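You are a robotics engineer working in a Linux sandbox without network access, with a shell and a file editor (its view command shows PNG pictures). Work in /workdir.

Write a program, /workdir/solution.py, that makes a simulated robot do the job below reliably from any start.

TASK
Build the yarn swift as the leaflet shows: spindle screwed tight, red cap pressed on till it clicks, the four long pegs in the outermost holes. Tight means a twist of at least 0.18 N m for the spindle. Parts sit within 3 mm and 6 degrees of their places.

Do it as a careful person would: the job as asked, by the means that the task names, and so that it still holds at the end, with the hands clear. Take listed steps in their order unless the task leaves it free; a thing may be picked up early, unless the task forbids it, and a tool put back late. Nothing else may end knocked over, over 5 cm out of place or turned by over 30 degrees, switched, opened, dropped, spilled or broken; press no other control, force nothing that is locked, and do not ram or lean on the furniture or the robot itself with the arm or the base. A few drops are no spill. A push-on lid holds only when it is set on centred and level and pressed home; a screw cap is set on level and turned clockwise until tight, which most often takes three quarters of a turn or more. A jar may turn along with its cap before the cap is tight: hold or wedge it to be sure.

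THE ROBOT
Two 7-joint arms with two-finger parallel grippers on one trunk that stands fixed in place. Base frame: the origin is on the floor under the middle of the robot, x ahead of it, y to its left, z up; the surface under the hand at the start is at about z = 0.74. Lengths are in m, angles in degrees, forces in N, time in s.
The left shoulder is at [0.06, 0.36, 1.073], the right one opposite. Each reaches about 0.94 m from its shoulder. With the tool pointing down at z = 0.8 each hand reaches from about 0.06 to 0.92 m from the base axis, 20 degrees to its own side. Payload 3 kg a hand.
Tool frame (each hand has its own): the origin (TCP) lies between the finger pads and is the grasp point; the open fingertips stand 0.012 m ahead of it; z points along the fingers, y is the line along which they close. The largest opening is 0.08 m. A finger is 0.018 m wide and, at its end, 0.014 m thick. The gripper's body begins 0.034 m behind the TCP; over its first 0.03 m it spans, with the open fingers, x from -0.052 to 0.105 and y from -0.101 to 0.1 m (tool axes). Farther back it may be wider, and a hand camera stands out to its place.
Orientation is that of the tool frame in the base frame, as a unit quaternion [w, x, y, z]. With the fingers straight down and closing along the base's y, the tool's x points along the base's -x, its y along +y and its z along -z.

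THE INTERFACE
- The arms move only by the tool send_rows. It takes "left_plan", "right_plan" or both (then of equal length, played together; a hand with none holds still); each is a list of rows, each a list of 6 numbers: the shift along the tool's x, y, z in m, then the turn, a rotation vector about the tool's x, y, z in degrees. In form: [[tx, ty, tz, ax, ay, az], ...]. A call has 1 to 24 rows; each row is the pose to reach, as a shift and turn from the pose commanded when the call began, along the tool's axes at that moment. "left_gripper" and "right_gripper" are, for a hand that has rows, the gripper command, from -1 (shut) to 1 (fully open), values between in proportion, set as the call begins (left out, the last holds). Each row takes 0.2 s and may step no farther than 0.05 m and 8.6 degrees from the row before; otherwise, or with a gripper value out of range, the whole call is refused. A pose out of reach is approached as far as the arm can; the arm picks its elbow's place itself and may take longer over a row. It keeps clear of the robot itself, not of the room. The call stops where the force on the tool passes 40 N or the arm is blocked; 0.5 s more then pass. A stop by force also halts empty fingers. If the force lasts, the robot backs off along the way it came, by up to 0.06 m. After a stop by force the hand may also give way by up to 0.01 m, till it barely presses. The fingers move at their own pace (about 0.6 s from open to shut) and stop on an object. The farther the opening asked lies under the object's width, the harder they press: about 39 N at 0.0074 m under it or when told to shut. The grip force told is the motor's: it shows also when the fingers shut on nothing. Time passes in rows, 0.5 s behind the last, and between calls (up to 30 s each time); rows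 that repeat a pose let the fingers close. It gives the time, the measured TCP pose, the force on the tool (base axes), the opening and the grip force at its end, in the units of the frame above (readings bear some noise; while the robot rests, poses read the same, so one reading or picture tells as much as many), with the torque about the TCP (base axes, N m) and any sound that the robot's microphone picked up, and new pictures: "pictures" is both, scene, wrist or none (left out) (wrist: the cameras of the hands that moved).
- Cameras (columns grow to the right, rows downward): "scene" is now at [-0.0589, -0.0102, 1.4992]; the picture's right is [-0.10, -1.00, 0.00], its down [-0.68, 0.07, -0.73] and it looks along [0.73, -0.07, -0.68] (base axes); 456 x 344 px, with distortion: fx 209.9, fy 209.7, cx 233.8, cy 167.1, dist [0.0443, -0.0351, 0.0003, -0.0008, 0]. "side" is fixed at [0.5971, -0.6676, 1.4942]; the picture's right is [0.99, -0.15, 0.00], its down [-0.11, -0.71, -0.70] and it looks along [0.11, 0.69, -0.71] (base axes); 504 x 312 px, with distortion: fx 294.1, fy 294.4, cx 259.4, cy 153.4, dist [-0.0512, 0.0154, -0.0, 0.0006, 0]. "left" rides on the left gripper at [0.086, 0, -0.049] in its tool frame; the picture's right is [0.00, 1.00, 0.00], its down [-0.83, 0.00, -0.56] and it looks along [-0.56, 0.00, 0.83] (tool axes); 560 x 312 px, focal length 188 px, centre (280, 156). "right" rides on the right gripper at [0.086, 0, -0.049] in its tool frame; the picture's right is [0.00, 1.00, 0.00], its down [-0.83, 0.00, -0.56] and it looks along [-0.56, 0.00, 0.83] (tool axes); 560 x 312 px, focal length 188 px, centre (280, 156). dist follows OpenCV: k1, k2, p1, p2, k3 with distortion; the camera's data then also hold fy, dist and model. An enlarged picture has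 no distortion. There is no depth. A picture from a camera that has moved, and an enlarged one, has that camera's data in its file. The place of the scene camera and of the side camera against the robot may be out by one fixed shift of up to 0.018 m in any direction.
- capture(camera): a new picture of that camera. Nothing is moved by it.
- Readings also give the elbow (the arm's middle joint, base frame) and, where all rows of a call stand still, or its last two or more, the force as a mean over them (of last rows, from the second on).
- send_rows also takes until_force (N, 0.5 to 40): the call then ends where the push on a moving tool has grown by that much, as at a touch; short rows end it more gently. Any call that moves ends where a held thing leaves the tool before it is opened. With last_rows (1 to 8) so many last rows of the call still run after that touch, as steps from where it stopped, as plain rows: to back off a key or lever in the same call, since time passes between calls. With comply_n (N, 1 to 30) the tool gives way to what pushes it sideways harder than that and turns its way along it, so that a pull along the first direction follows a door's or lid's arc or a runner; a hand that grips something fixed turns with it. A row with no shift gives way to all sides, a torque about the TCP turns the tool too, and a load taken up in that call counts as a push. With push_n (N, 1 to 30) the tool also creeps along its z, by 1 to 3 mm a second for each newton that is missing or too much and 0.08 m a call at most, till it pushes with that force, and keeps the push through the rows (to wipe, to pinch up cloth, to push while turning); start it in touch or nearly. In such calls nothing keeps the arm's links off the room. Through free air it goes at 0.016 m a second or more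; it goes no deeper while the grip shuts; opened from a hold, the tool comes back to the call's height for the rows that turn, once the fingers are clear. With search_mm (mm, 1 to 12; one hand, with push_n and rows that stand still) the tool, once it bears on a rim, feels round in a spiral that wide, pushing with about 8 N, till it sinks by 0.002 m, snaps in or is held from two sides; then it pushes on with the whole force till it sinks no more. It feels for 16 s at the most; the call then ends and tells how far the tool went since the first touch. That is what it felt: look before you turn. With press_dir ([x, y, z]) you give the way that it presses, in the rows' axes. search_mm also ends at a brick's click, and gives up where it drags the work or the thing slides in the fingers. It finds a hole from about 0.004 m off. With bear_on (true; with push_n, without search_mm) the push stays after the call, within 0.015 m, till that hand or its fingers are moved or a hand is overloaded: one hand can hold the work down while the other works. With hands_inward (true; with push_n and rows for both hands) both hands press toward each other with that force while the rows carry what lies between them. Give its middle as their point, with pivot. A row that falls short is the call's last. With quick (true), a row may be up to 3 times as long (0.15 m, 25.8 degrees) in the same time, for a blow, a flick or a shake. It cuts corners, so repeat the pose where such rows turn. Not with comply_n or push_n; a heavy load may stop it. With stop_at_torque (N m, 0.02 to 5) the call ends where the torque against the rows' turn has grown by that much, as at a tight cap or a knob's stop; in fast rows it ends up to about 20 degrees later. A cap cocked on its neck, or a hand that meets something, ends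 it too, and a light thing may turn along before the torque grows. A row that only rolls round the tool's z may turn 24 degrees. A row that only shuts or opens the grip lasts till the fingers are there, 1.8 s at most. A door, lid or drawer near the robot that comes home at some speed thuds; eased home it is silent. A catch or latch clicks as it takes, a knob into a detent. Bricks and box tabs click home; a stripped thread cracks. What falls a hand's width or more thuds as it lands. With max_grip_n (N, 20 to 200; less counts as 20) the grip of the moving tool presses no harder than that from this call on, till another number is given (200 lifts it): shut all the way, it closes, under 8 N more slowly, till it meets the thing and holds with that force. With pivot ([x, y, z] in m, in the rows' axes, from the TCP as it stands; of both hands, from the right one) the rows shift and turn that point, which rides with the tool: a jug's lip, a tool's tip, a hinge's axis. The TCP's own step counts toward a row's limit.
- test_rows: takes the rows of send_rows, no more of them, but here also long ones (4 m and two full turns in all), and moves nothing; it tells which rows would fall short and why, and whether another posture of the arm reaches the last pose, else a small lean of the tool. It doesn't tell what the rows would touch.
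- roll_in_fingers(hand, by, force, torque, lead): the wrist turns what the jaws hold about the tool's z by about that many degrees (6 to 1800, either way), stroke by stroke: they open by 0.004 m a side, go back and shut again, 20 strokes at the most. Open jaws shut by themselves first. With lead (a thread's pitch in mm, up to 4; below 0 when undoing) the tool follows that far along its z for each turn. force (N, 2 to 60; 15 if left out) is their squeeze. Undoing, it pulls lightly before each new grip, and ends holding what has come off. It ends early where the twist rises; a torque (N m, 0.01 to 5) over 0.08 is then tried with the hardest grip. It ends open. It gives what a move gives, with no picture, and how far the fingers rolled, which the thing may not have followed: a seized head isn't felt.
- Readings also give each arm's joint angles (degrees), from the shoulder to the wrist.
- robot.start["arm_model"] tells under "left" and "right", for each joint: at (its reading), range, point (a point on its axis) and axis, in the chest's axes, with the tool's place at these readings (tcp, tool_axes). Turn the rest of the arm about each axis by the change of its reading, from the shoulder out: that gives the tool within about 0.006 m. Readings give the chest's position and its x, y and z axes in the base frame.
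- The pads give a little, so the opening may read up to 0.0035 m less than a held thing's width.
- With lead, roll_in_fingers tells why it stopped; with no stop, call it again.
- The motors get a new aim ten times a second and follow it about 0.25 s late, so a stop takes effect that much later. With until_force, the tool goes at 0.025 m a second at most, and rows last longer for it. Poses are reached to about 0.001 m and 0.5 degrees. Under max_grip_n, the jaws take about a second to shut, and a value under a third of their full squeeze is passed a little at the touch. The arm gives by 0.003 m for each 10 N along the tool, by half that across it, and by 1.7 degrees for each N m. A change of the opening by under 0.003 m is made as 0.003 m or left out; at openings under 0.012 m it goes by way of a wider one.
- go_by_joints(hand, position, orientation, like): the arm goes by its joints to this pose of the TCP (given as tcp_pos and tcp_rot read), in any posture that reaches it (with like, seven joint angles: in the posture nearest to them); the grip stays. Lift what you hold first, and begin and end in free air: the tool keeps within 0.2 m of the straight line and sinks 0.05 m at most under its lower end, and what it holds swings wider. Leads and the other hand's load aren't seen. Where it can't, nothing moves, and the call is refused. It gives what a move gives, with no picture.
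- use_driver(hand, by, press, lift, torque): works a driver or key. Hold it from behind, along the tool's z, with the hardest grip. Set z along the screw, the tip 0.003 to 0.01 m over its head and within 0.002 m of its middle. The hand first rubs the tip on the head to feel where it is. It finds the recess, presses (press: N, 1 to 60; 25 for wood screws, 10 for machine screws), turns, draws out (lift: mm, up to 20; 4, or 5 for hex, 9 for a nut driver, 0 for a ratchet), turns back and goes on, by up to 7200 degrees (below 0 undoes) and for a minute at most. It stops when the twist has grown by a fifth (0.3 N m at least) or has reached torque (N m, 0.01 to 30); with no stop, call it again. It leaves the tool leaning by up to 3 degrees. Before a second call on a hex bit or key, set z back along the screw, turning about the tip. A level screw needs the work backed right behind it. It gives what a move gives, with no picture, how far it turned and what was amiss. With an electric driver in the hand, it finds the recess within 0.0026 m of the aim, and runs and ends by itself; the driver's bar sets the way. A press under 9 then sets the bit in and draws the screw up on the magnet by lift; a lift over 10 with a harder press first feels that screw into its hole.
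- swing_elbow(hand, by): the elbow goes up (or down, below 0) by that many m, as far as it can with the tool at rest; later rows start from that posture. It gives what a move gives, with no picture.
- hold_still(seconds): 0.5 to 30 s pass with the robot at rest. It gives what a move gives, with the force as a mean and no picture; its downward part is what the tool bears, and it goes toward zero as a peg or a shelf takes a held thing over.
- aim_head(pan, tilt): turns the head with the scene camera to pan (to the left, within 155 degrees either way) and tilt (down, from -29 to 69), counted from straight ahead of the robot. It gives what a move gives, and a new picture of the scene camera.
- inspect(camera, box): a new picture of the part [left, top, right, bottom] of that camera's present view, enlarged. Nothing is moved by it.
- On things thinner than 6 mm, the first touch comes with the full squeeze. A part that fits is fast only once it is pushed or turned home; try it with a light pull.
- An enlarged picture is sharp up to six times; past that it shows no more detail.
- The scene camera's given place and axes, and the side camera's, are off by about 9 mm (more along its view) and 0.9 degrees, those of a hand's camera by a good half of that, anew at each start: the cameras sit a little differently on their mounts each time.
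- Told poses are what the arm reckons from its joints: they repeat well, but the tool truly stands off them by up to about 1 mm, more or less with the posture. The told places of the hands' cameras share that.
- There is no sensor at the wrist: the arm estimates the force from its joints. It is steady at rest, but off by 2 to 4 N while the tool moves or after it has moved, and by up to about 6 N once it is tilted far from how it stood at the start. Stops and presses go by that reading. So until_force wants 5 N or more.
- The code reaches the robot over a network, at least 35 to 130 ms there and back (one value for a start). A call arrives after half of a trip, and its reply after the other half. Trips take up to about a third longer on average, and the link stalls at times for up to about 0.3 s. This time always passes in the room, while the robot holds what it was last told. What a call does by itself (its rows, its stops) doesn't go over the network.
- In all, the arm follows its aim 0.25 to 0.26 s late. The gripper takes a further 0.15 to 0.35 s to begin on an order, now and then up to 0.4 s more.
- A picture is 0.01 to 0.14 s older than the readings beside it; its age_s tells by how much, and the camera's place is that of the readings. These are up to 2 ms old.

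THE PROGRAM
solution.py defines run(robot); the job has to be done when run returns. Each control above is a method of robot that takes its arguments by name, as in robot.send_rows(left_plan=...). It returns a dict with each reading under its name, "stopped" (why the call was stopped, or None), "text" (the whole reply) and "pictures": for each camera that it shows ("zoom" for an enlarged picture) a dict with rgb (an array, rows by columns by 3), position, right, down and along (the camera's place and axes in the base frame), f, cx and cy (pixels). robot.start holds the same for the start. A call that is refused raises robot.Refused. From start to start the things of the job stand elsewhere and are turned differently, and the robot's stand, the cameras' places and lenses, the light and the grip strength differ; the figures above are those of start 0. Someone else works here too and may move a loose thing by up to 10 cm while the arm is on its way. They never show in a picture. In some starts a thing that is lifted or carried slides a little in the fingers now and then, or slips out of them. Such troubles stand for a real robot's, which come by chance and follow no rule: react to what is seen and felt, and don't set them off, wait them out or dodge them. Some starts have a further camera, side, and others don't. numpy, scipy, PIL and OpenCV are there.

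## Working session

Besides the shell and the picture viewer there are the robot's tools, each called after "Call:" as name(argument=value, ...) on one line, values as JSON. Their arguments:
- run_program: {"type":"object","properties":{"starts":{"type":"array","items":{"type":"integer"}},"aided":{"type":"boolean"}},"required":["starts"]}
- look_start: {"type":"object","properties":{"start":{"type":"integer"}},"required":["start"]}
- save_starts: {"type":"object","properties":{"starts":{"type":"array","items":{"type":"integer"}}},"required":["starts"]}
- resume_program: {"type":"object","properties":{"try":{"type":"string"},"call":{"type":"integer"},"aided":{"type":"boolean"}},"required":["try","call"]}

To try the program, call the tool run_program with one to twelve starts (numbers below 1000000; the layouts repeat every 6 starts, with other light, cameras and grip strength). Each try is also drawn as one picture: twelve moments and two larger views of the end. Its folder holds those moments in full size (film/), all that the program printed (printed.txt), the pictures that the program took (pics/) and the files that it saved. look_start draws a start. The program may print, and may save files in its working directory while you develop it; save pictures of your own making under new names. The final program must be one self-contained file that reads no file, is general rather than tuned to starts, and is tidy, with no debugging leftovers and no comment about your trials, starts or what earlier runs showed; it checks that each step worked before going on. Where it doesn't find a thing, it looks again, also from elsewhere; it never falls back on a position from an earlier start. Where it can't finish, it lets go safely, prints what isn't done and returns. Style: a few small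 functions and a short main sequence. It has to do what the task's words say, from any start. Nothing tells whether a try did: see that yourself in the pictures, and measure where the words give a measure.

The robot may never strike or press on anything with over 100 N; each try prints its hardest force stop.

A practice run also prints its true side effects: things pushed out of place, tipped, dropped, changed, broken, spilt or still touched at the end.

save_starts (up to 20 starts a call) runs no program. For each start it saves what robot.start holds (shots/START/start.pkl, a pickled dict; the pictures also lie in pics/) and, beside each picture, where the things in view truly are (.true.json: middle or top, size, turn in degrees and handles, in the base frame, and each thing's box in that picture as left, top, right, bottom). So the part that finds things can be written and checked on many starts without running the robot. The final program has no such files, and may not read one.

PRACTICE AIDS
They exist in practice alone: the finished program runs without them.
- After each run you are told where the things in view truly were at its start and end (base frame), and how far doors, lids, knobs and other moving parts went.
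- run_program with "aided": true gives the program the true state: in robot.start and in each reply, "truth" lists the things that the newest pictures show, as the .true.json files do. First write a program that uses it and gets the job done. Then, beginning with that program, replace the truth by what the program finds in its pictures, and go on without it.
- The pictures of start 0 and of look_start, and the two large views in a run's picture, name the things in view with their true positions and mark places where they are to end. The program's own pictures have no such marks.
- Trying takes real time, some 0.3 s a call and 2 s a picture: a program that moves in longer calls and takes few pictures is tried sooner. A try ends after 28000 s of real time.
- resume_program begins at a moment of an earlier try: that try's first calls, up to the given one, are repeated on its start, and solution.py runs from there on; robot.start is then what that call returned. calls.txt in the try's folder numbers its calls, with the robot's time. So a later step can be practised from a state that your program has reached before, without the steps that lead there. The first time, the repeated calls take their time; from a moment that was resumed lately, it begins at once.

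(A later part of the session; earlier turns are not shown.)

```bash
cd /workdir && cat dev/f_steps.py
```

```text
# ---------------------------------------------------------------- moving parts about

def drag(bench, part):
    """Draws a part to where it can be gripped, with the shut fingers on its top; gives whether there was a way."""
    def serves(way):
        swept = np.vstack([hull + way * share for share in (0.25, 0.5, 0.75, 1)])
        return (bench.clearance(swept, [part]) > min(room, 0.01) and swept[:, 0].min() > bench.edge
                and bench.choose(part, part.pose.moved(way), loose_grips(part), (), 0.012)[0])

    hull = part.pose(part.hull)
    room = bench.clearance(hull, [part]) - 2 * MM
    ways = [towards(yaw) * length for length in (0.03, 0.06, 0.09) for yaw in range(0, 360, 30)]
    tops = [vec(*part.pose((x, 0, part.size[2] / 2))[:2], hull[:, 2].max() + 5 * MM)
            for x in ((0,) if part.is_round else (0.035, -0.035, 0.07, -0.07, 0.1, -0.1))]
    axes = [tool(side, tilt) for tilt in (0, 15, 30, 40) for side in range(0, 360, 15)]
    touches = [part.pose.inverse() * Pose(top - R[:, 2] * 0.012, R) for top in tops for R in axes]
    if not bench.choose(part, part.pose, touches, (), shut=True)[0]:
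        return False
    for way in filter(serves, ways):
        hand, touch = bench.choose(part, part.pose, touches, [part.pose.moved(way)], shut=True)
        if hand:
            bench.make_way(hand)
            bench.travel(hand, (part.pose * touch).moved(Z * HOVER), 0.04)
            bench.sight(hand, part, 10)
            hand.jaws(0)
            hand.approach(part.pose * touch)
            hand.press(8)
            hand.slide(hand.pose.moved(way), 8)
            hand.rise(HOVER, step=0.01)
            bench.find(part)
            return True
    return False


def shift(bench, part, goal):
    """Moves a part to another place on the table."""
    hand = take(bench, part, loose_grips(part), [goal])
    hand.rise(0.015, step=0.005)
    bench.travel(hand, goal.moved(Z * 0.015) * hand.grasp.inverse())
    bench.check_load(hand)
    hand.carry(goal, step=2 * MM, until_force=8)
    bench.release(hand)
    part.pose = goal
    bench.sight(hand, part, 10)


def spin(bench, angle):
    """Turns the arms on the spindle."""
    def arc(arm, grip):
        return [arm.pose.moved(0, Z * a) * grip for a in np.linspace(0, angle, 2 + int(abs(angle) / 4))]

    ways = [(hand, arm, grip) for grip in bar_grips((100,), (0, 15, -15)) for arm in (bench.dark, bench.pale)
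            for hand in reversed(bench.hands) if not hand.load and bench.admits(hand, arm.pose * grip, arm)
            and all(hand.reaches(pose.moved(pose.p / 50)) for pose in arc(arm, grip))]
    if not ways:
        raise Trouble("no way to turn the arms")
    hand, arm, grip = ways[0]
    bench.make_way(hand)
    bench.travel(hand, (arm.pose * grip).moved(Z * HOVER), 0.042)
    bench.sight(hand, arm, 4, 8)
    bench.close_on(hand, arm, grip)
    hand.follow(arc(arm, arm.pose.inverse() * hand.pose), until_force=12)
    bench.place(arm, flat(*arm.pose.p, (hand.pose * grip.inverse()).yaw))
    hand.jaws(0.042)
    hand.rise(HOVER, step=0.02)
    bench.sight(hand, arm, 4, 5)


def take(bench, part, grips, goals):
    """Grips a part; one that lies awkwardly is first drawn to a free place."""
    def serves(place):
        return (bench.clearance(place(part.hull), [part]) > 0.03 and bench.choose(part, place, grips, goals, 0.015)[0]
                and bench.choose(part, part.pose, loose_grips(part), [place])[0])

    def within_reach(grips, goals=()):
        return bench.holding(part) or bench.choose(part, part.pose, grips, goals)[0]

    for _ in range(4):
        if within_reach(grips, goals) or within_reach(loose_grips(part)):
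            break
        if not drag(bench, part) and bench.pale.built and norm(part.middle - bench.pale.middle) < 0.33:
            spin(bench, 25)
    else:
        raise Lost(part, "lies where no hand can grip it")
    if not within_reach(grips, goals):
        spins = (0,) if part.is_round and part.pose.lean < 45 else (0, 45, -45, 90, -90, 135, -135, 180)
        places = (part.levelled(part.pose, point, a) for point in bench.points_near(part.middle) for a in spins)
        place = next(filter(serves, places), None)
        if not place:
            raise Trouble(f"no room to grip the {part.name}")
        shift(bench, part, place)
    return bench.pick(part, grips, goals)


def stand_up(bench, part):
    """Brings a round part that fell over upright: a peg between the fingers, any other on the table."""
    def way(point, yaw):
        """The tool's poses with the part's foot on the table: tilted back as far as it goes, and upright."""
        start = part.laid(point, yaw, lean)
        return start * hand.grasp.inverse(), Pose(start.p + Z * (height + 8 * MM), tool(yaw + 180))

    share, tilt = (0.8, 45) if part is bench.spindle else (0.75, 40) if part.is_slim else (0.5, 40)
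    hand = take(bench, part, fallen_grips(part, (share,), (tilt,)), ())
    hand.rise(0.03, step=0.005)
    bench.check_load(hand)
    hull, height = hand.grasp.inverse()(gripper_hull(hand.opening)), hand.grasp.inverse()(Z * 8 * MM)[2]
    lean = next(a for a in range(0, 180, 3) if part.laid(Z * 0, 0, a)(hull)[:, 2].min() > 2 * MM)
    for point in bench.points_near(part.middle):
        start, end = way(point, heading(point - hand.shoulder) + 135 * hand.sign + 180)
        if all(bench.admits(hand, pose.moved(Z * 2 * MM), part, 0.02) for pose in (start, end)):
            break
    else:
        raise Trouble(f"no room to stand the {part.name} up")
    bench.travel(hand, start.moved(Z * 8 * MM))
    hand.move(start, step=2 * MM, until_force=8)
    if part not in bench.rotor:
        bench.release(hand)
        return bench.find(part)
    hand.press(12)
    hand.slide(end, 12)
    hand.relax()
    hand.grasp = hand.pose.inverse() * flat(*hand.pose.p[:2], TABLE, part.pose.yaw)
    hand.rise(0.03, step=0.005)
    bench.check_load(hand)


def set_upright(bench, part):
    """Sees to it that a round part is upright, wherever it is."""
    for _ in range(3):
        if part.pose.lean > 45:
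            stand_up(bench, part)
    if part.pose.lean > 45:
        raise Trouble(f"the {part.name} lies on its side")


# ---------------------------------------------------------------- joining parts

SHAFT = 81.5


def over(part, z, yaw=0):
    """The place on a part's axis, z mm over the table."""
    return flat(*part.pose((0, 0, part.size[2]))[:2], TABLE + z * MM, yaw)


def on_shaft(part):
    """A stacked part's outline together with the shaft."""
    bottom = (part.pose.p[2] - TABLE) / MM
    return part.outline if part.name == "spindle" else with_shaft(part.outline, part.size[2] / MM + 1, SHAFT - bottom)


def aim(bench, hand, target, seats, entry, **look):
    """Sees the load and its target from one place, beside the way in, then brings the load over its seat."""
    def effort(seat):
        tcp = seat.moved(Z * entry) * hand.grasp.inverse()
        cramped = sum(not bench.admits(hand, tcp, part, margin) for margin in (0, 0.012))
        return abs(hand.side(tcp) - hand.side(hand.pose)) + 400 * cramped

    part = hand.load
    hand.rise(max(0.025, seats()[0].p[2] + entry + 0.01 - part.pose.p[2]), step=0.005)
    bench.make_way(hand)
    for height in (0.03, 0.01):
        tcp = min(seats(), key=effort) * hand.grasp.inverse()
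        asides = [-0.027 * X] if part.is_round else [0.06 * Y, -0.06 * Y]
        poses = [tcp.moved(turn(Z * hand.side(tcp)) @ aside + Z * (entry + height)) for aside in asides]
        bench.travel(hand, next(filter(hand.reaches, poses), poses[-1]))
        bench.check_load(hand)
    centre, reach = seats()[0].p, min(75, target.blocks[:, 0].max() / MM + 6)
    points = np.vstack([centre + Z * entry, flat(*centre[:2], target.pose.p[2])(circle(reach, 0)[:, :3] * MM)])
    bench.sight(hand, target, 6 if target.is_round else 12, points=points, **look)
    part.seat = min(seats(), key=lambda seat: abs(wrap(seat.yaw - part.pose.yaw)))
    if effort(part.seat) > 800:
        raise Trouble(f"the {part.name} sits badly in the fingers")
    hand.carry(part.seat.moved(Z * (entry + 0.005)), step=0.02)


def lower(hand, edges, stop=0):
    """Brings the load down past the edges at these heights, to `stop` over its seat."""
    if not hand.ease(hand.load.seat, edges, stop):
        hand.carry(hand.load.seat.moved(Z * (edges[0] + 0.018)), step=4 * MM)
        raise Trouble(f"the {hand.load.name} does not go down")


def let_go(bench, hand):
    """Releases the load and checks that it sits in its seat."""
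    part = hand.load
    bench.release(hand)
    part.pose = part.seat
    lean = part.play if part.is_round else 2
    bench.sight(hand, part, 6, spread=(5, 5, 3, lean, lean, 3))
    if not bench.seated(part):
        raise Lost(part, "does not sit in its place")


# ---------------------------------------------------------------- the feet and the spindle

TIGHT = 0.18
# The cross foot's way into the lap, as shifts (mm) and tilts about its middle (degrees): each notch
# takes hold of the other foot with one wall first and draws it into line.
LAP = [(42, 3, 30, 0, 10), (42, 3, 20, 0, 10), (42, -2, 20, 0, 10), (42, -9, 16.5, 0, 0), (42, -9, 13, 4, 0),
       (2.5, -9, 10, 4, 0), (-2, -9, 9.8, 4, 0), (-9, -9, 8, 0, 0), (-9, -9, 0, 0, 0)]


def park(bench, arm):
    """Lays an arm aside, along the table's edge, to clear the middle."""
    places = [flat(bench.edge + x, y, TABLE, 90) for y in (-0.44, -0.5, 0.5) for x in np.arange(0.04, 0.2, 0.005)]
    free = [p for p in places if bench.clearance(p(arm.hull), [arm]) > 0.034]
    if not free:
        raise Trouble(f"no room for the {arm.name}")
    if bench.holding(arm) or norm(free[0].p - arm.pose.p) > 0.02:
        shift(bench, arm, nearer_way(free[0], arm.pose))


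def set_foot(bench):
    """Brings the foot to a place that both hands reach and where the arms can swing."""
    def room(place):
        feet = np.vstack([place(bench.foot.hull), (place * flat(0, 0, 0, 90))(bench.cross.hull)])
        arms = place(circle(230, 55)[:, :3] * MM)
        return min(bench.clearance(feet, [bench.foot]), bench.clearance(arms) + 0.01, 0.025)

    places = [flat(bench.edge + x, y, TABLE, 90) for x in (0.14, 0.16, 0.18) for y in (-0.03, -0.06, 0, -0.09, 0.03)]
    shift(bench, bench.foot, nearer_way(max(places, key=room), bench.foot.pose))
    bench.foot.built = True


def cross_feet(bench, cross):
    def seats():
        return both_ways(flat(*bench.foot.pose.p[:2], TABLE, bench.foot.pose.yaw + 90))

    hand = take(bench, cross, bar_grips((35,), (0, 10, -10, 20)), seats())
    aim(bench, hand, bench.foot, seats, 0.02)
    way = max(both_ways(cross.seat), key=lambda way: (way.inverse() * cross.seat * hand.grasp.inverse()).p[0])
    poses = [way * Pose(vec(x, y, z) * MM, turn((roll, pitch, 0))) * way.inverse() * cross.seat
             for x, y, z, pitch, roll in LAP]
    hand.carry(poses[0])
    for pose in poses[1:]:
        if not hand.approach(pose * hand.grasp.inverse(), 1.5 * MM, 2 * MM):
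            break
    if cross.pose.p[2] > TABLE + 3 * MM:
        hand.rise(0.025, step=4 * MM)
        raise Trouble("the cross foot does not go into the lap")
    bench.place(bench.foot, flat(*poses[-1].p, bench.foot.pose.yaw))
    let_go(bench, hand)


def set_spindle(bench, spindle):
    def seats():
        return any_way(over(bench.cross, 10))

    set_upright(bench, spindle)
    hand = bench.pick(spindle, round_grips(spindle, 56, (0,)), seats())
    aim(bench, hand, bench.cross, seats, 0.01)
    lower(hand, (0.01,))
    hand.load, spindle.tray, spindle.built = None, None, True


def wind(hand, shaft):
    """Turns the spindle by its shaft until it is down and the fingers begin to slide on it."""
    for _ in range(12):
        hand.jaws(0.02)
        hand.move(Pose(shaft, tool(hand.mid_side(hand.pose) + 140)), step=0.01, spin=8.4)
        hand.jaws(0)
        hand.press(15)
        height = hand.pose.p[2]
        hand.press(15, 270, 48)
        sunk = height - hand.pose.p[2]
        print("   stroke", "%.1f" % (sunk / MM), hand.pose.p)  # DEBUG
        hand.relax()
        if sunk > 3.5 * MM:
            break
    hand.jaws(0.05)


def tighten(bench, hand, push):
    """Twists the spindle by its collar while pressing the feet on the table; gives whether it is tight."""
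    cross, radius, spin = bench.cross, 0.015, 30
    grip = Pose((*cross.pose.p[:2], TABLE + 0.042), tool(heading(cross.pose.p - hand.shoulder) + 10 * hand.sign, 40))
    hand.rise(0.06)
    bench.travel(hand, grip.moved(Z * 0.06))
    bench.sight(hand, cross, 8, 45)
    before = cross.pose.yaw
    hand.move(grip.moved((cross.pose.p - grip.p) * (1, 1, 0)), step=0.005, until_force=10)
    hand.jaws(0)
    hand.press(push)
    height = hand.pose.p[2]
    hand.press(push, spin, 12)
    sunk = height - hand.pose.p[2]
    hand.relax()
    hand.jaws(0.05)
    hand.rise(0.06)
    bench.sight(hand, cross, 8, spin + 2)
    # Pads that slide round the collar slide down it too, in the ratio of the twisting force to the push.
    twist = radius * push * radius * np.radians(spin) / sunk if sunk > MM else 0
    print("   feet turned %.1f sunk %.1f twist %.2f" % (wrap(before - cross.pose.yaw), sunk / MM, twist))  # DEBUG
    return twist > 1.2 * TIGHT or wrap(before - cross.pose.yaw) > 4


def screw_spindle(bench):
    spindle = bench.spindle
    hand = min(bench.hands, key=lambda hand: norm(hand.pose.p - spindle.pose.p))
    spindle.pose = over(spindle, 2)
    for push in (10, 8, 10, 6):
        if hand.opening > 0.02:
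            bench.make_way(hand)
            bench.travel(hand, Pose(spindle.pose.p + Z * 0.115, tool(hand.mid_side(spindle.pose) + 140)), 0.05)
            bench.sight(hand, bench.cross, 8)
        wind(hand, vec(*spindle.pose.p[:2], TABLE + 0.062))
        if tighten(bench, hand, push):
            bench.sight(hand, spindle, 3, spread=(1, 1, 6, 0.5, 0.5, 3))
            height, spindle.pose = spindle.pose.p[2] - TABLE, over(spindle, 2)
            if height < 5 * MM:
                return
    raise Trouble("the spindle does not get tight")


# ---------------------------------------------------------------- the stack on the spindle

def stack_ring(bench, ring, below, z):
    def seats():
        return any_way(over(below, z))

    def free(gap):
        return bench.admits(hand, ring.seat.moved(Z * gap) * hand.grasp.inverse(), ring, 0)

    set_upright(bench, ring)
    entry = (SHAFT - z) * MM
    grips = round_grips(ring, ring.size[2] / 2 / MM, (25, 10, 0), (7, 9, 11))
    hand = take(bench, ring, grips, [seat.moved(Z * entry) for seat in seats()])
    aim(bench, hand, below, seats, entry, outline=on_shaft(below))
    lower(hand, (entry,), next(filter(free, np.arange(0.5, 12) * MM), 0.008))
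    let_go(bench, hand)


def stack_arm(bench, arm, below, along, angle):
    def seats():
        return both_ways(over(below, 51, along.pose.yaw + angle))

    entry = (SHAFT - 51) * MM
    hand = take(bench, arm, bar_grips((30,), (0, 10, -10, 20)), [seat.moved(Z * entry) for seat in seats()])
    aim(bench, hand, below, seats, entry, outline=on_shaft(below))
    lower(hand, (entry,) if below.is_round else (entry - 0.008, 0.008))
    let_go(bench, hand)


def clicked(bench):
    """Whether the cap has been heard to snap on, and not to pop off since."""
    heard = " ".join(bench.sounds)
    return heard.rfind("snap") > heard.rfind("pop")


def press_cap(bench):
    def seats():
        return any_way(over(bench.pale, 73))

    cap, entry = bench.cap, (SHAFT - 73) * MM
    if not clicked(bench):
        cap.built = False
        set_upright(bench, cap)
        hand = take(bench, cap, round_grips(cap, 15, (0,)), [seat.moved(Z * entry) for seat in seats()])
        aim(bench, hand, bench.pale, seats, entry, outline=on_shaft(bench.pale))
        for tries in range(10):
            hand.carry(cap.seat.moved(Z * (entry + MM) + sidestep(tries)), step=2 * MM)
            hand.press(12 + tries / 2, rows=6)
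            print("   cap", tries, "%.1f" % ((cap.pose.p[2] - cap.seat.p[2]) / MM), hand.force)  # DEBUG
            if cap.pose.p[2] - cap.seat.p[2] < entry / 2:
                break
            hand.rise(4 * MM)
        for force in (20, 28) if cap.pose.p[2] - cap.seat.p[2] < entry / 2 else ():
            if not clicked(bench):
                hand.press(force, rows=6)
        if not clicked(bench):
            hand.rise(0.02, step=4 * MM)
            raise Trouble("the red cap does not click")
        bench.release(hand)
    cap.pose, cap.tray, cap.built = cap.seat, None, True


# ---------------------------------------------------------------- the pegs

def socket(arm, radius):
    """The stretch of an arm round one of its holes."""
    def outline(eye):
        edges = arm.outline(eye + X * radius) - vec(radius, 0, 0, 0, 0, 0)
        return edges[np.abs(edges[:, 0]) < 50]

    hole = Thing(f"hole in the {arm.name}", (40, 30, 16), arm.colours, outline)
    hole.pose, hole.whole = arm.pose * Pose(X * radius * MM), arm
    return hole


def peg_in(bench, hole):
    return next((p for p in bench.rotor if p.is_round and p.built and norm(p.pose.p - hole.pose.p) < 0.03), None)


def brace(bench, hand, hole):
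    """Sets the hand's shut fingers just over this end of an arm, or over its peg, so that it cannot rise."""
    def pose():
        poses = (Pose(part.pose(Z * part.size[2]) + Z * 0.0135, tool(hole.pose.yaw + side)) for side in (0, 180))
        return min(poses, key=lambda pose: abs(hand.side(pose) - hand.mid_side(pose)))

    part = peg_in(bench, hole) or hole
    bench.make_way(hand)
    bench.travel(hand, pose().moved(Z * 0.05), 0.05)
    bench.sight(hand, part, 8, 2, (9, 9, 1, 2, 2, 3))
    hand.jaws(0)
    hand.move(pose().moved(Z * 0.008))
    hand.move(pose(), step=0.002)
    bench.helper = hand


def push_home(hand, helper):
    """Pushes the peg into its hole in small steps, while the helper keeps the arm level.
    A push that rises early means that the peg stands beside the hole."""
    seat, stop, free = hand.load.seat, helper.pose.moved(-Z * MM), hand.force[2]
    log = []  # DEBUG
    for _ in range(30):
        height, push = hand.load.pose.p[2] - seat.p[2], hand.force[2] - free
        log.append("%.0f:%.0f" % (height / MM, push))  # DEBUG
        if push > np.interp(height / MM, (0, 1, 4, 8, 14), (16, 28, 28, 18, 8)) or height < -7 * MM:
            break
        hand.carry(seat.moved(Z * (height - 2.5 * MM)))
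        helper.move(stop)
    print("   push", *log)  # DEBUG
    for _ in range(8):
        if hand.force[2] - free > 5:
            hand.rise(1.5 * MM)
            helper.rise(1.5 * MM)
    if height > MM:
        hand.rise(0.02, step=4 * MM)
    helper.rise(0.03, step=4 * MM)
    if height > MM:
        raise Trouble(f"the {hand.load.name} does not go into its hole")


def set_peg(bench, peg, places):
    """Pushes the peg into the nearest of these holes that is still free."""
    def seats():
        return [seat for seat in any_way(flat(*hole.pose(Z * 2 * MM)))
                if abs((seat * hand.grasp.inverse()).R[:, 1] @ hole.pose.R[:, 0]) < 0.1]

    def bearing(place):
        return wrap(heading(socket(*place).pose.p - bench.dark.pose.p) - 90 * hand.sign)

    set_upright(bench, peg)
    hand = bench.holding(peg) or bench.nearest(peg.pose.p)
    begun = peg.seat and not hand.load and norm(peg.pose.p - peg.seat.p) < 0.014
    arm, radius = min((p for p in places if not peg_in(bench, socket(*p))), key=lambda p: abs(bearing(p)))
    if abs(bearing((arm, radius))) > 22 and not begun:
        spin(bench, -bearing((arm, radius)))
    brace(bench, bench.other(hand), socket(arm, -np.sign(radius) * 210))
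    hole = socket(arm, radius)
    height = peg.size[2] / MM - np.clip(hand.view_depth - 2, 7, 16)
    bench.pick(peg, round_grips(peg, height, (0, 15, 30)), any_way(hole.pose.moved(Z * 0.03)))
    if begun:
        peg.seat = flat(*peg.pose.p[:2], peg.seat.p[2], peg.pose.yaw)
    else:
        aim(bench, hand, hole, seats, 0.014, spread=(9, 9, 3, 1, 1, 3))
    bench.helper = None
    push_home(hand, bench.other(hand))
    let_go(bench, hand)


def set_skein_pegs(bench):
    """Sets the long pegs in the outermost holes; one that fell over or is missing comes last."""
    holes = [(arm, radius) for arm in (bench.dark, bench.pale) for radius in (210, -210)]
    while loose := [peg for peg in bench.pegs if not bench.seated(peg)]:
        set_peg(bench, min(loose, key=lambda p: (not bench.holding(p), p.astray or p.pose.lean > 20)), holes)


def set_arms(bench):
    """Turns the arms to halfway between the feet."""
    for _ in range(3):
        angle = wrap(bench.foot.pose.yaw + 45 - bench.dark.pose.yaw, 180)
        if abs(angle) < 3:
            return
        spin(bench, angle)
```

```bash
cd /workdir && ls runs/081_start64/pics | grep png | awk -F_ '$1>=800 && $1<=905' | tr '\n' ' '; cat dev/mont.py; cat dev/mk.sh dev/fin.sh dev/m3.py
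```

```text
841_zoom.png 844_zoom.png 851_zoom.png 860_right.png 861_left.png 862_zoom.png 863_zoom.png 864_zoom.png 865_zoom.png 868_right.png 869_right.png 874_left.png 875_zoom.png 876_zoom.png 877_zoom.png 878_zoom.png 881_zoom.png 889_left.png 890_zoom.png 891_zoom.png 892_zoom.png 903_right.png 904_left.png 905_zoom.png import sys, cv2, numpy as np, glob, os
def mont(files, out, cols=3, rot=False, label=True, scale=1):
    ims=[]
    for f in files:
        i=cv2.imread(f)
        if rot: i=cv2.rotate(i,cv2.ROTATE_180)
        if scale!=1: i=cv2.resize(i,None,fx=scale,fy=scale,interpolation=cv2.INTER_AREA if scale<1 else cv2.INTER_CUBIC)
        if label: cv2.putText(i,os.path.basename(f)[:-4],(3,13),0,0.45,(0,255,255),1)
        ims.append(i)
    h=max(i.shape[0] for i in ims); w=max(i.shape[1] for i in ims)
    ims=[cv2.copyMakeBorder(i,0,h-i.shape[0],0,w-i.shape[1],0) for i in ims]
    while len(ims)%cols: ims.append(np.zeros_like(ims[0]))
    cv2.imwrite(out,np.vstack([np.hstack(ims[i:i+cols]) for i in range(0,len(ims),cols)]))
if __name__=='__main__':
    a=sys.argv[1:]; rot='-r' in a
    sc=[float(x[2:]) for x in a if x.startswith('-s')]
    a=[x for x in a if not x.startswith('-')]
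    mont(a[2:],a[0],int(a[1]),rot,scale=sc[0] if sc else 1)
#!/bin/bash
# usage: mk.sh main.py [run tag] -> debug build
cd /workdir; cat dev/a_head.py dev/b_vision.py dev/c_kit.py dev/d_hand.py dev/e_bench.py dev/f_steps.py dev/g_main.py dev/dbg.py $1 > solution.py
if [ -n "$2" ]; then f=$(ls runs/$2*/ck_$3.pkl | head -1); echo "TAG='$3'; CK='$(base64 -w0 $f)'" >> solution.py; python -c "import pickle;print('$f',pickle.load(open('$f','rb'))['calls'])"; else echo "CK=None" >> solution.py; fi
python -m py_compile solution.py
#!/bin/bash
# final build without debugging
cd /workdir; cat dev/a_head.py dev/b_vision.py dev/c_kit.py dev/d_hand.py dev/e_bench.py dev/f_steps.py dev/g_main.py | grep -v '# DEBUG' > solution.py
python -m py_compile solution.py; wc solution.py; grep -n "DBG\|log_fit" solution.py
TAGS='p1 p2 foot cross spindle tight spacer bearing dark pale washer cap pegs blue cap2 finish'.split()
def run(robot):
    DBG['keep']=1
    b=Bench(robot); steps=list(zip(TAGS,plan(b)))
    if CK:
        restore(b); steps=steps[TAGS.index(TAG)+1:] if TAG in TAGS else steps
    for tag,step in steps:
        if not attempt(b,*step):
            print('FAILED',tag); break
        checkpoint(b,tag)
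    else:
        for hand in b.hands: b.retire(hand)
        print('ALL DONE')
    print(' '*2100+'.')
```

```bash
cd /workdir && mkdir -p pics && P=runs/081_start64/pics && python dev/mont.py pics/a.png 3 $P/841_zoom.png $P/844_zoom.png $P/851_zoom.png $P/860_right.png $P/861_left.png $P/862_zoom.png $P/863_zoom.png $P/864_zoom.png $P/865_zoom.png $P/868_right.png $P/869_right.png $P/874_left.png $P/875_zoom.png $P/876_zoom.png $P/877_zoom.png $P/878_zoom.png $P/881_zoom.png $P/889_left.png; sed -n '800,850p' runs/081_start64/calls.txt | tr '\n' ';'; ls $P | grep png | awk -F_ '$1>=760 && $1<=841' | tr '\n' ' '
```

```text
800 1338.9 s inspect;801 1342.0 s inspect;802 1342.5 s inspect;803 1343.0 s inspect;804 1347.5 s send_rows;805 1350.1 s send_rows;806 1350.1 s capture;807 1350.8 s capture;808 1354.8 s go_by_joints;809 1359.4 s send_rows;810 1361.0 s go_by_joints;811 1365.2 s send_rows;812 1365.2 s capture;813 1365.7 s inspect;814 1366.4 s inspect;815 1367.2 s inspect;816 1367.8 s inspect;817 1371.7 s send_rows;818 1375.7 s send_rows;819 1375.7 s inspect;820 1377.8 s send_rows;821 1381.8 s send_rows;822 1382.9 s send_rows;823 1387.3 s send_rows;824 1391.7 s send_rows;825 1394.0 s send_rows;826 1397.0 s send_rows;827 1397.2 s capture;828 1397.6 s inspect;829 1398.5 s inspect;830 1399.3 s inspect;831 1401.2 s go_by_joints;832 1407.6 s send_rows;833 1412.6 s send_rows;834 1417.0 s send_rows;835 1418.1 s send_rows;836 1423.5 s send_rows;837 1428.7 s send_rows;838 1430.7 s go_by_joints;839 1434.6 s send_rows;840 1434.7 s capture;841 1434.8 s capture;842 1435.6 s inspect;843 1438.6 s inspect;844 1439.9 s go_by_joints;845 1443.9 s send_rows;846 1446.2 s send_rows;847 1446.3 s capture;848 1447.0 s capture;849 1447.9 s capture;850 1451.7 s go_by_joints;766_zoom.png 770_zoom.png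 778_zoom.png 780_zoom.png 786_zoom.png 792_zoom.png 793_zoom.png 796_zoom.png 797_zoom.png 841_zoom.png 
```

View /workdir/pics/a.png

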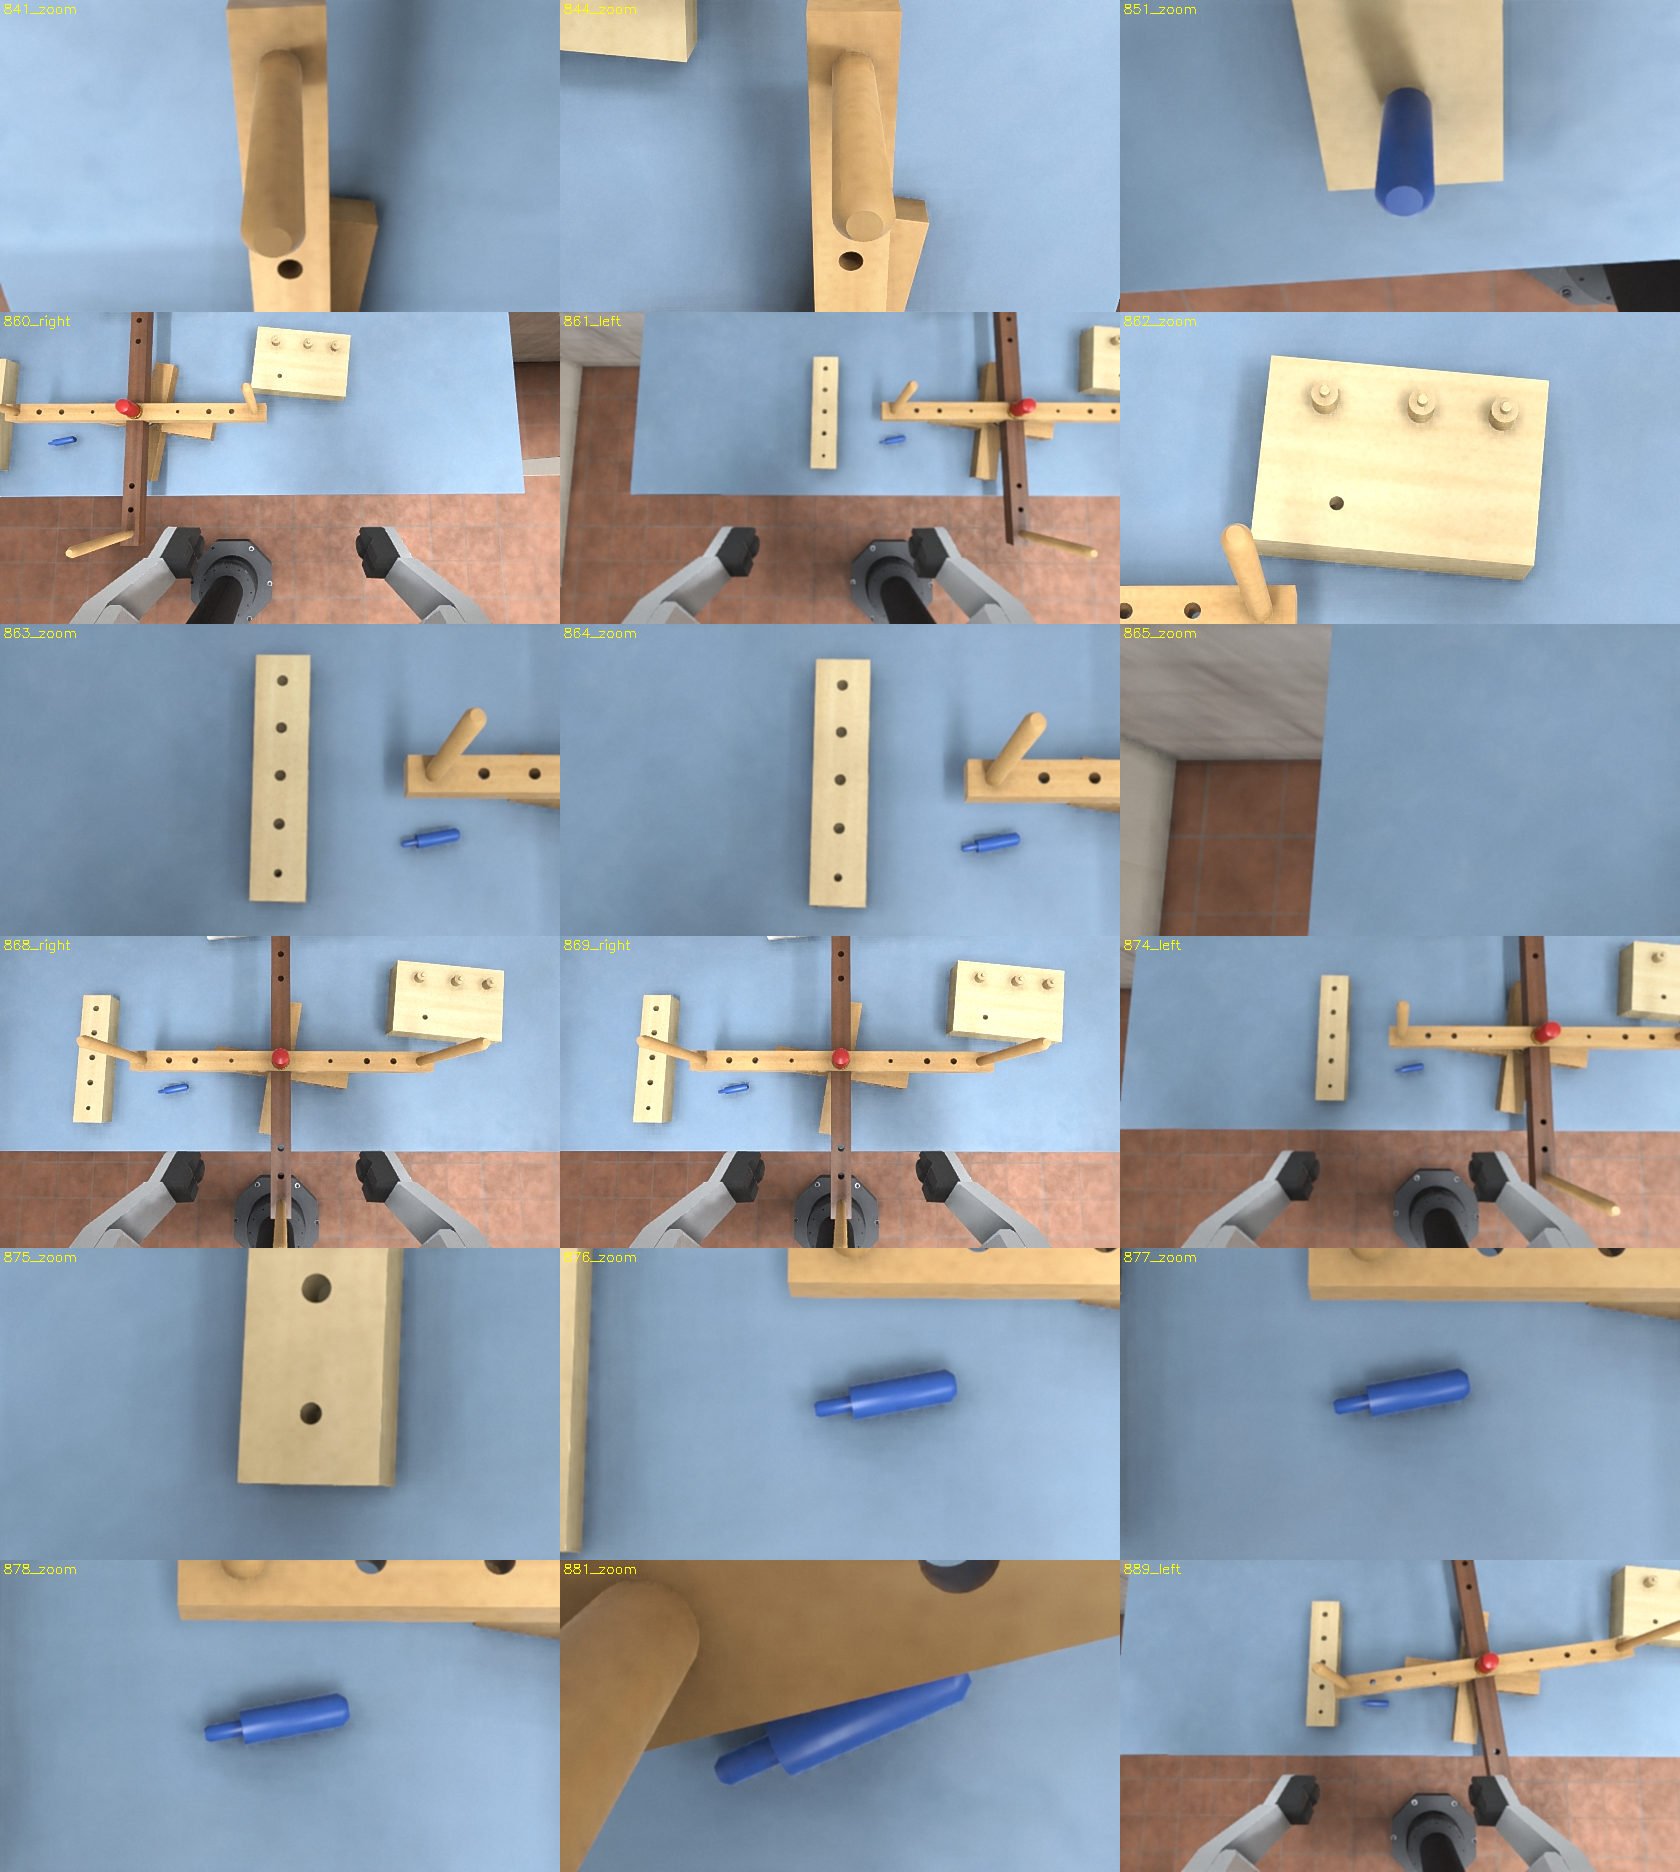

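```bash
cd /workdir && P=runs/081_start64/pics && ls $P | grep png | awk -F_ '$1>=889 && $1<=945' | tr '\n' ' '; python dev/mont.py pics/a.png 3 $(ls $P/*.png | awk -F/ '{split($NF,a,"_"); if (a[1]>=889 && a[1]<=930 && length(a[1])==3) print}' | head -21)
```

```text
889_left.png 890_zoom.png 891_zoom.png 892_zoom.png 903_right.png 904_left.png 905_zoom.png 906_zoom.png 910_right.png 911_right.png 912_right.png 917_zoom.png 925_zoom.png 928_zoom.png 937_left.png 938_zoom.png 942_zoom.png 
```

View /workdir/pics/a.png

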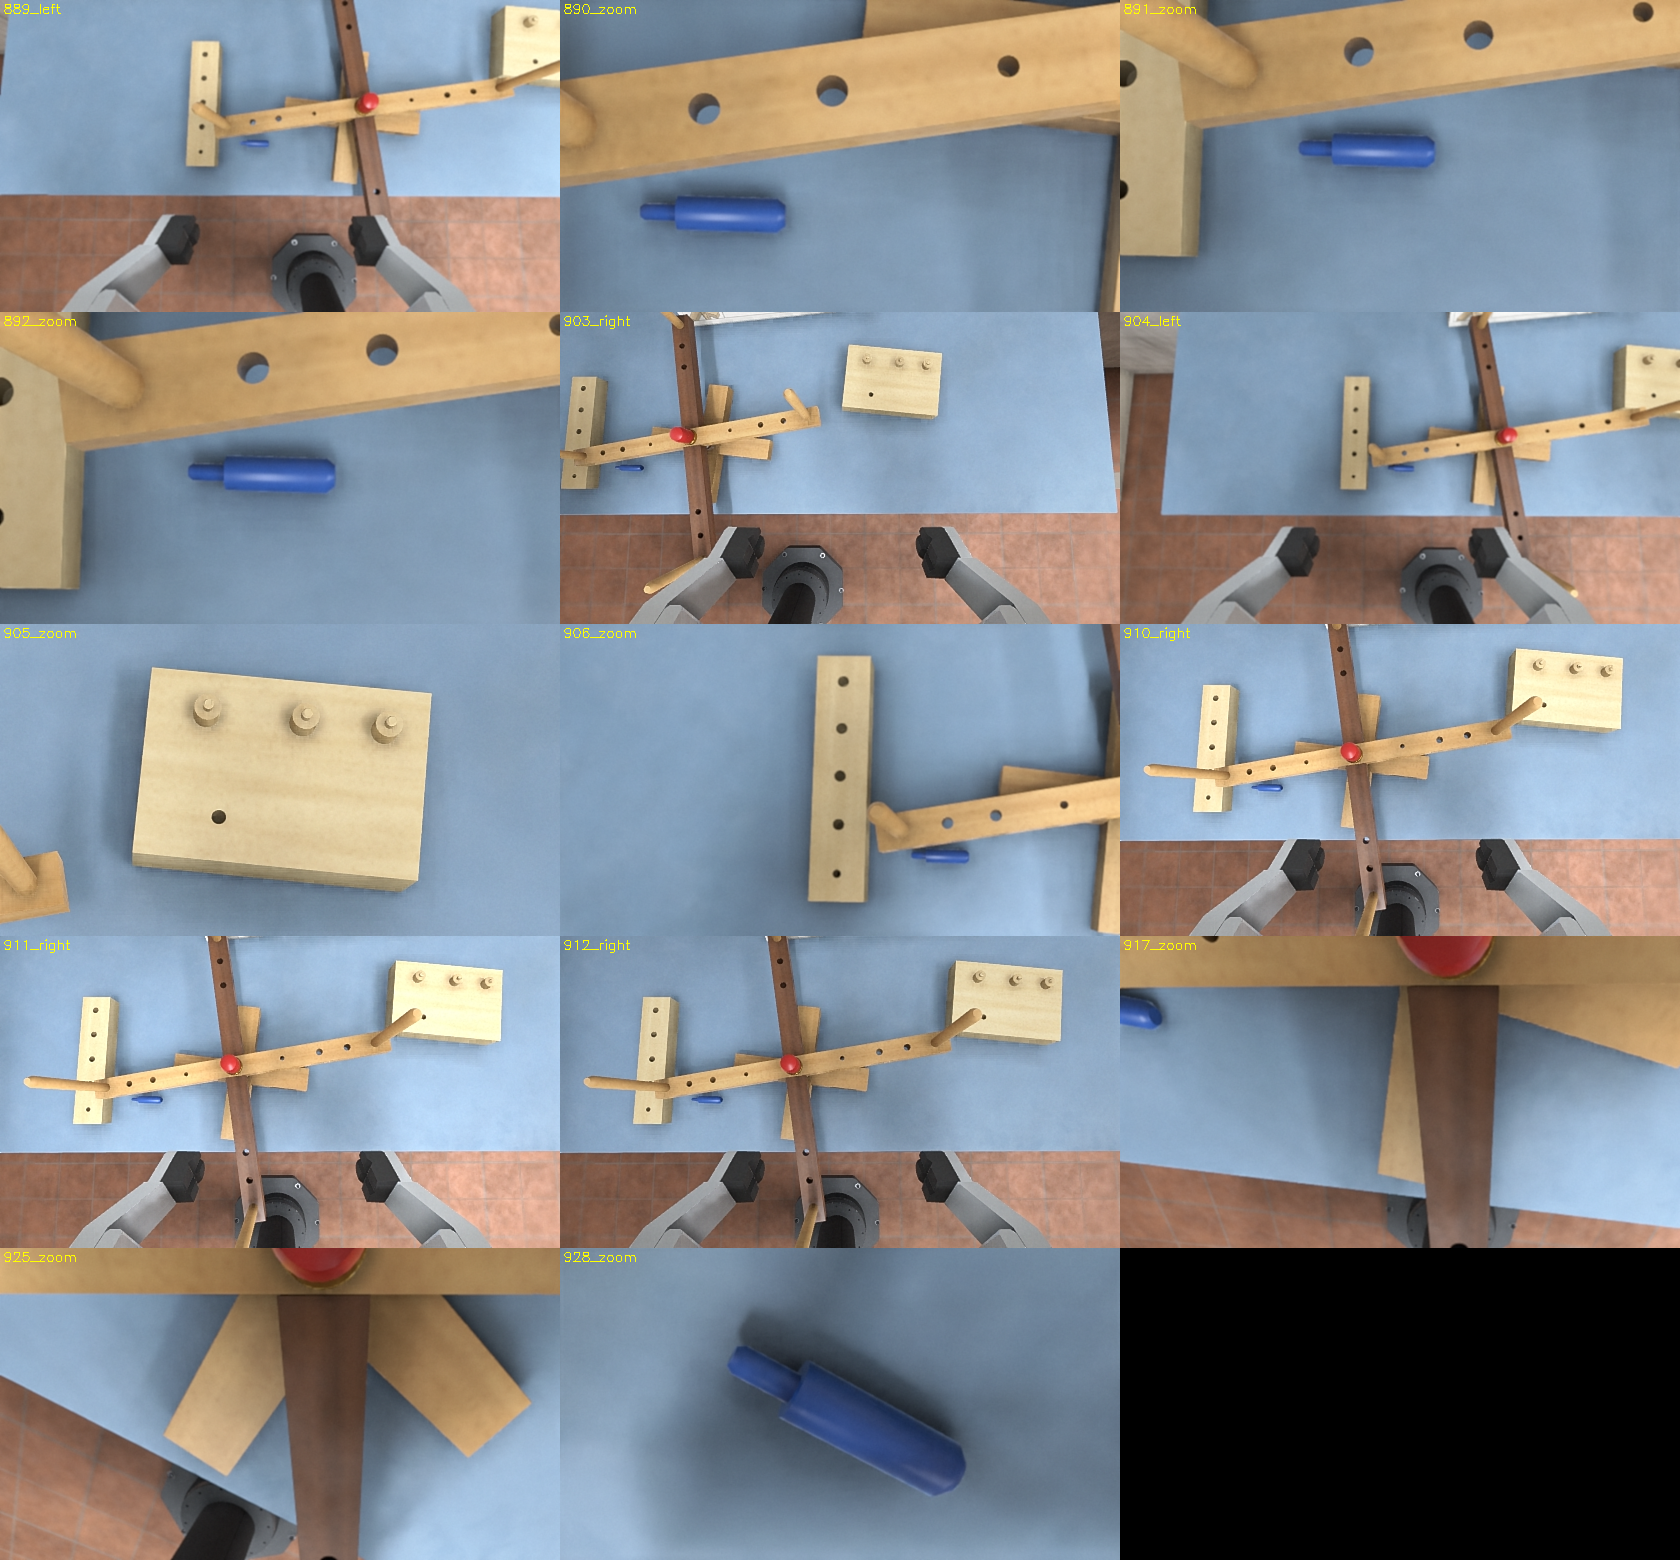

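```bash
cd /workdir && P=runs/081_start64/pics && python dev/mont.py pics/a.png 3 $P/928_zoom.png $P/937_left.png $P/938_zoom.png $P/942_zoom.png $P/951_left.png $P/952_zoom.png $P/954_left.png $P/955_zoom.png $P/957_left.png $P/958_zoom.png $P/961_zoom.png $P/966_right.png $P/967_left.png $P/972_left.png $P/973_left.png; cat $P/928_zoom.json; echo; cat $P/942_zoom.json; echo; cat $P/881_zoom.json; echo; sed -n '735,800p' runs/081_start64/calls.txt | tr '\n' ';'
```

```text
{"position": [0.7069, 0.2618, 0.8924], "right": [0.5005, -0.8657, -0.001], "down": [-0.7132, -0.413, 0.5663], "along": [-0.4907, -0.2827, -0.8242], "f": 821.9, "cx": 297.5, "cy": 232.6, "age_s": 0.046}
{"position": [0.595, 0.1708, 0.9134], "right": [-0.7052, 0.709, -0.0024], "down": [0.6692, 0.6668, 0.3279], "along": [0.2342, 0.2296, -0.9447], "f": 751.5, "cx": 294.0, "cy": 132.0, "age_s": 0.048}
{"position": [0.7142, 0.1532, 0.9133], "right": [-0.2588, -0.966, 0.0], "down": [-0.9122, 0.2444, 0.3288], "along": [-0.3176, 0.0851, -0.9444], "f": 907.0, "cx": 289.7, "cy": 122.2, "age_s": 0.031}
735 1253.0 s send_rows;736 1253.0 s inspect;737 1253.1 s inspect;738 1254.4 s send_rows;739 1255.3 s send_rows;740 1256.3 s send_rows;741 1257.2 s send_rows;742 1258.2 s send_rows;743 1259.2 s send_rows;744 1260.1 s send_rows;745 1261.1 s send_rows;746 1262.0 s send_rows;747 1263.0 s send_rows;748 1264.0 s send_rows;749 1264.9 s send_rows;750 1265.9 s send_rows;751 1266.9 s send_rows;752 1267.8 s send_rows;753 1268.8 s send_rows;754 1269.8 s send_rows;755 1270.7 s send_rows;756 1271.7 s send_rows;757 1272.6 s send_rows;758 1273.6 s send_rows;759 1274.6 s send_rows;760 1275.5 s send_rows;761 1276.5 s send_rows;762 1277.4 s send_rows;763 1278.4 s send_rows;764 1279.4 s send_rows;765 1280.3 s send_rows;766 1281.3 s send_rows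;767 1282.2 s send_rows;768 1283.2 s send_rows;769 1284.2 s send_rows;770 1285.1 s send_rows;771 1286.1 s send_rows;772 1287.1 s send_rows;773 1288.0 s send_rows;774 1289.0 s send_rows;775 1290.0 s send_rows;776 1291.0 s send_rows;777 1293.3 s send_rows;778 1295.1 s send_rows;779 1296.7 s send_rows;780 1296.7 s inspect;781 1300.3 s send_rows;782 1302.2 s send_rows;783 1302.3 s inspect;784 1304.9 s send_rows;785 1306.1 s send_rows;786 1307.8 s send_rows;787 1309.4 s go_by_joints;788 1312.6 s send_rows;789 1315.9 s send_rows;790 1316.0 s inspect;791 1318.8 s send_rows;792 1321.0 s send_rows;793 1323.0 s send_rows;794 1326.8 s send_rows;795 1329.2 s send_rows;796 1333.0 s send_rows;797 1337.9 s send_rows;798 1338.0 s capture;799 1338.0 s capture;800 1338.9 s inspect;
```

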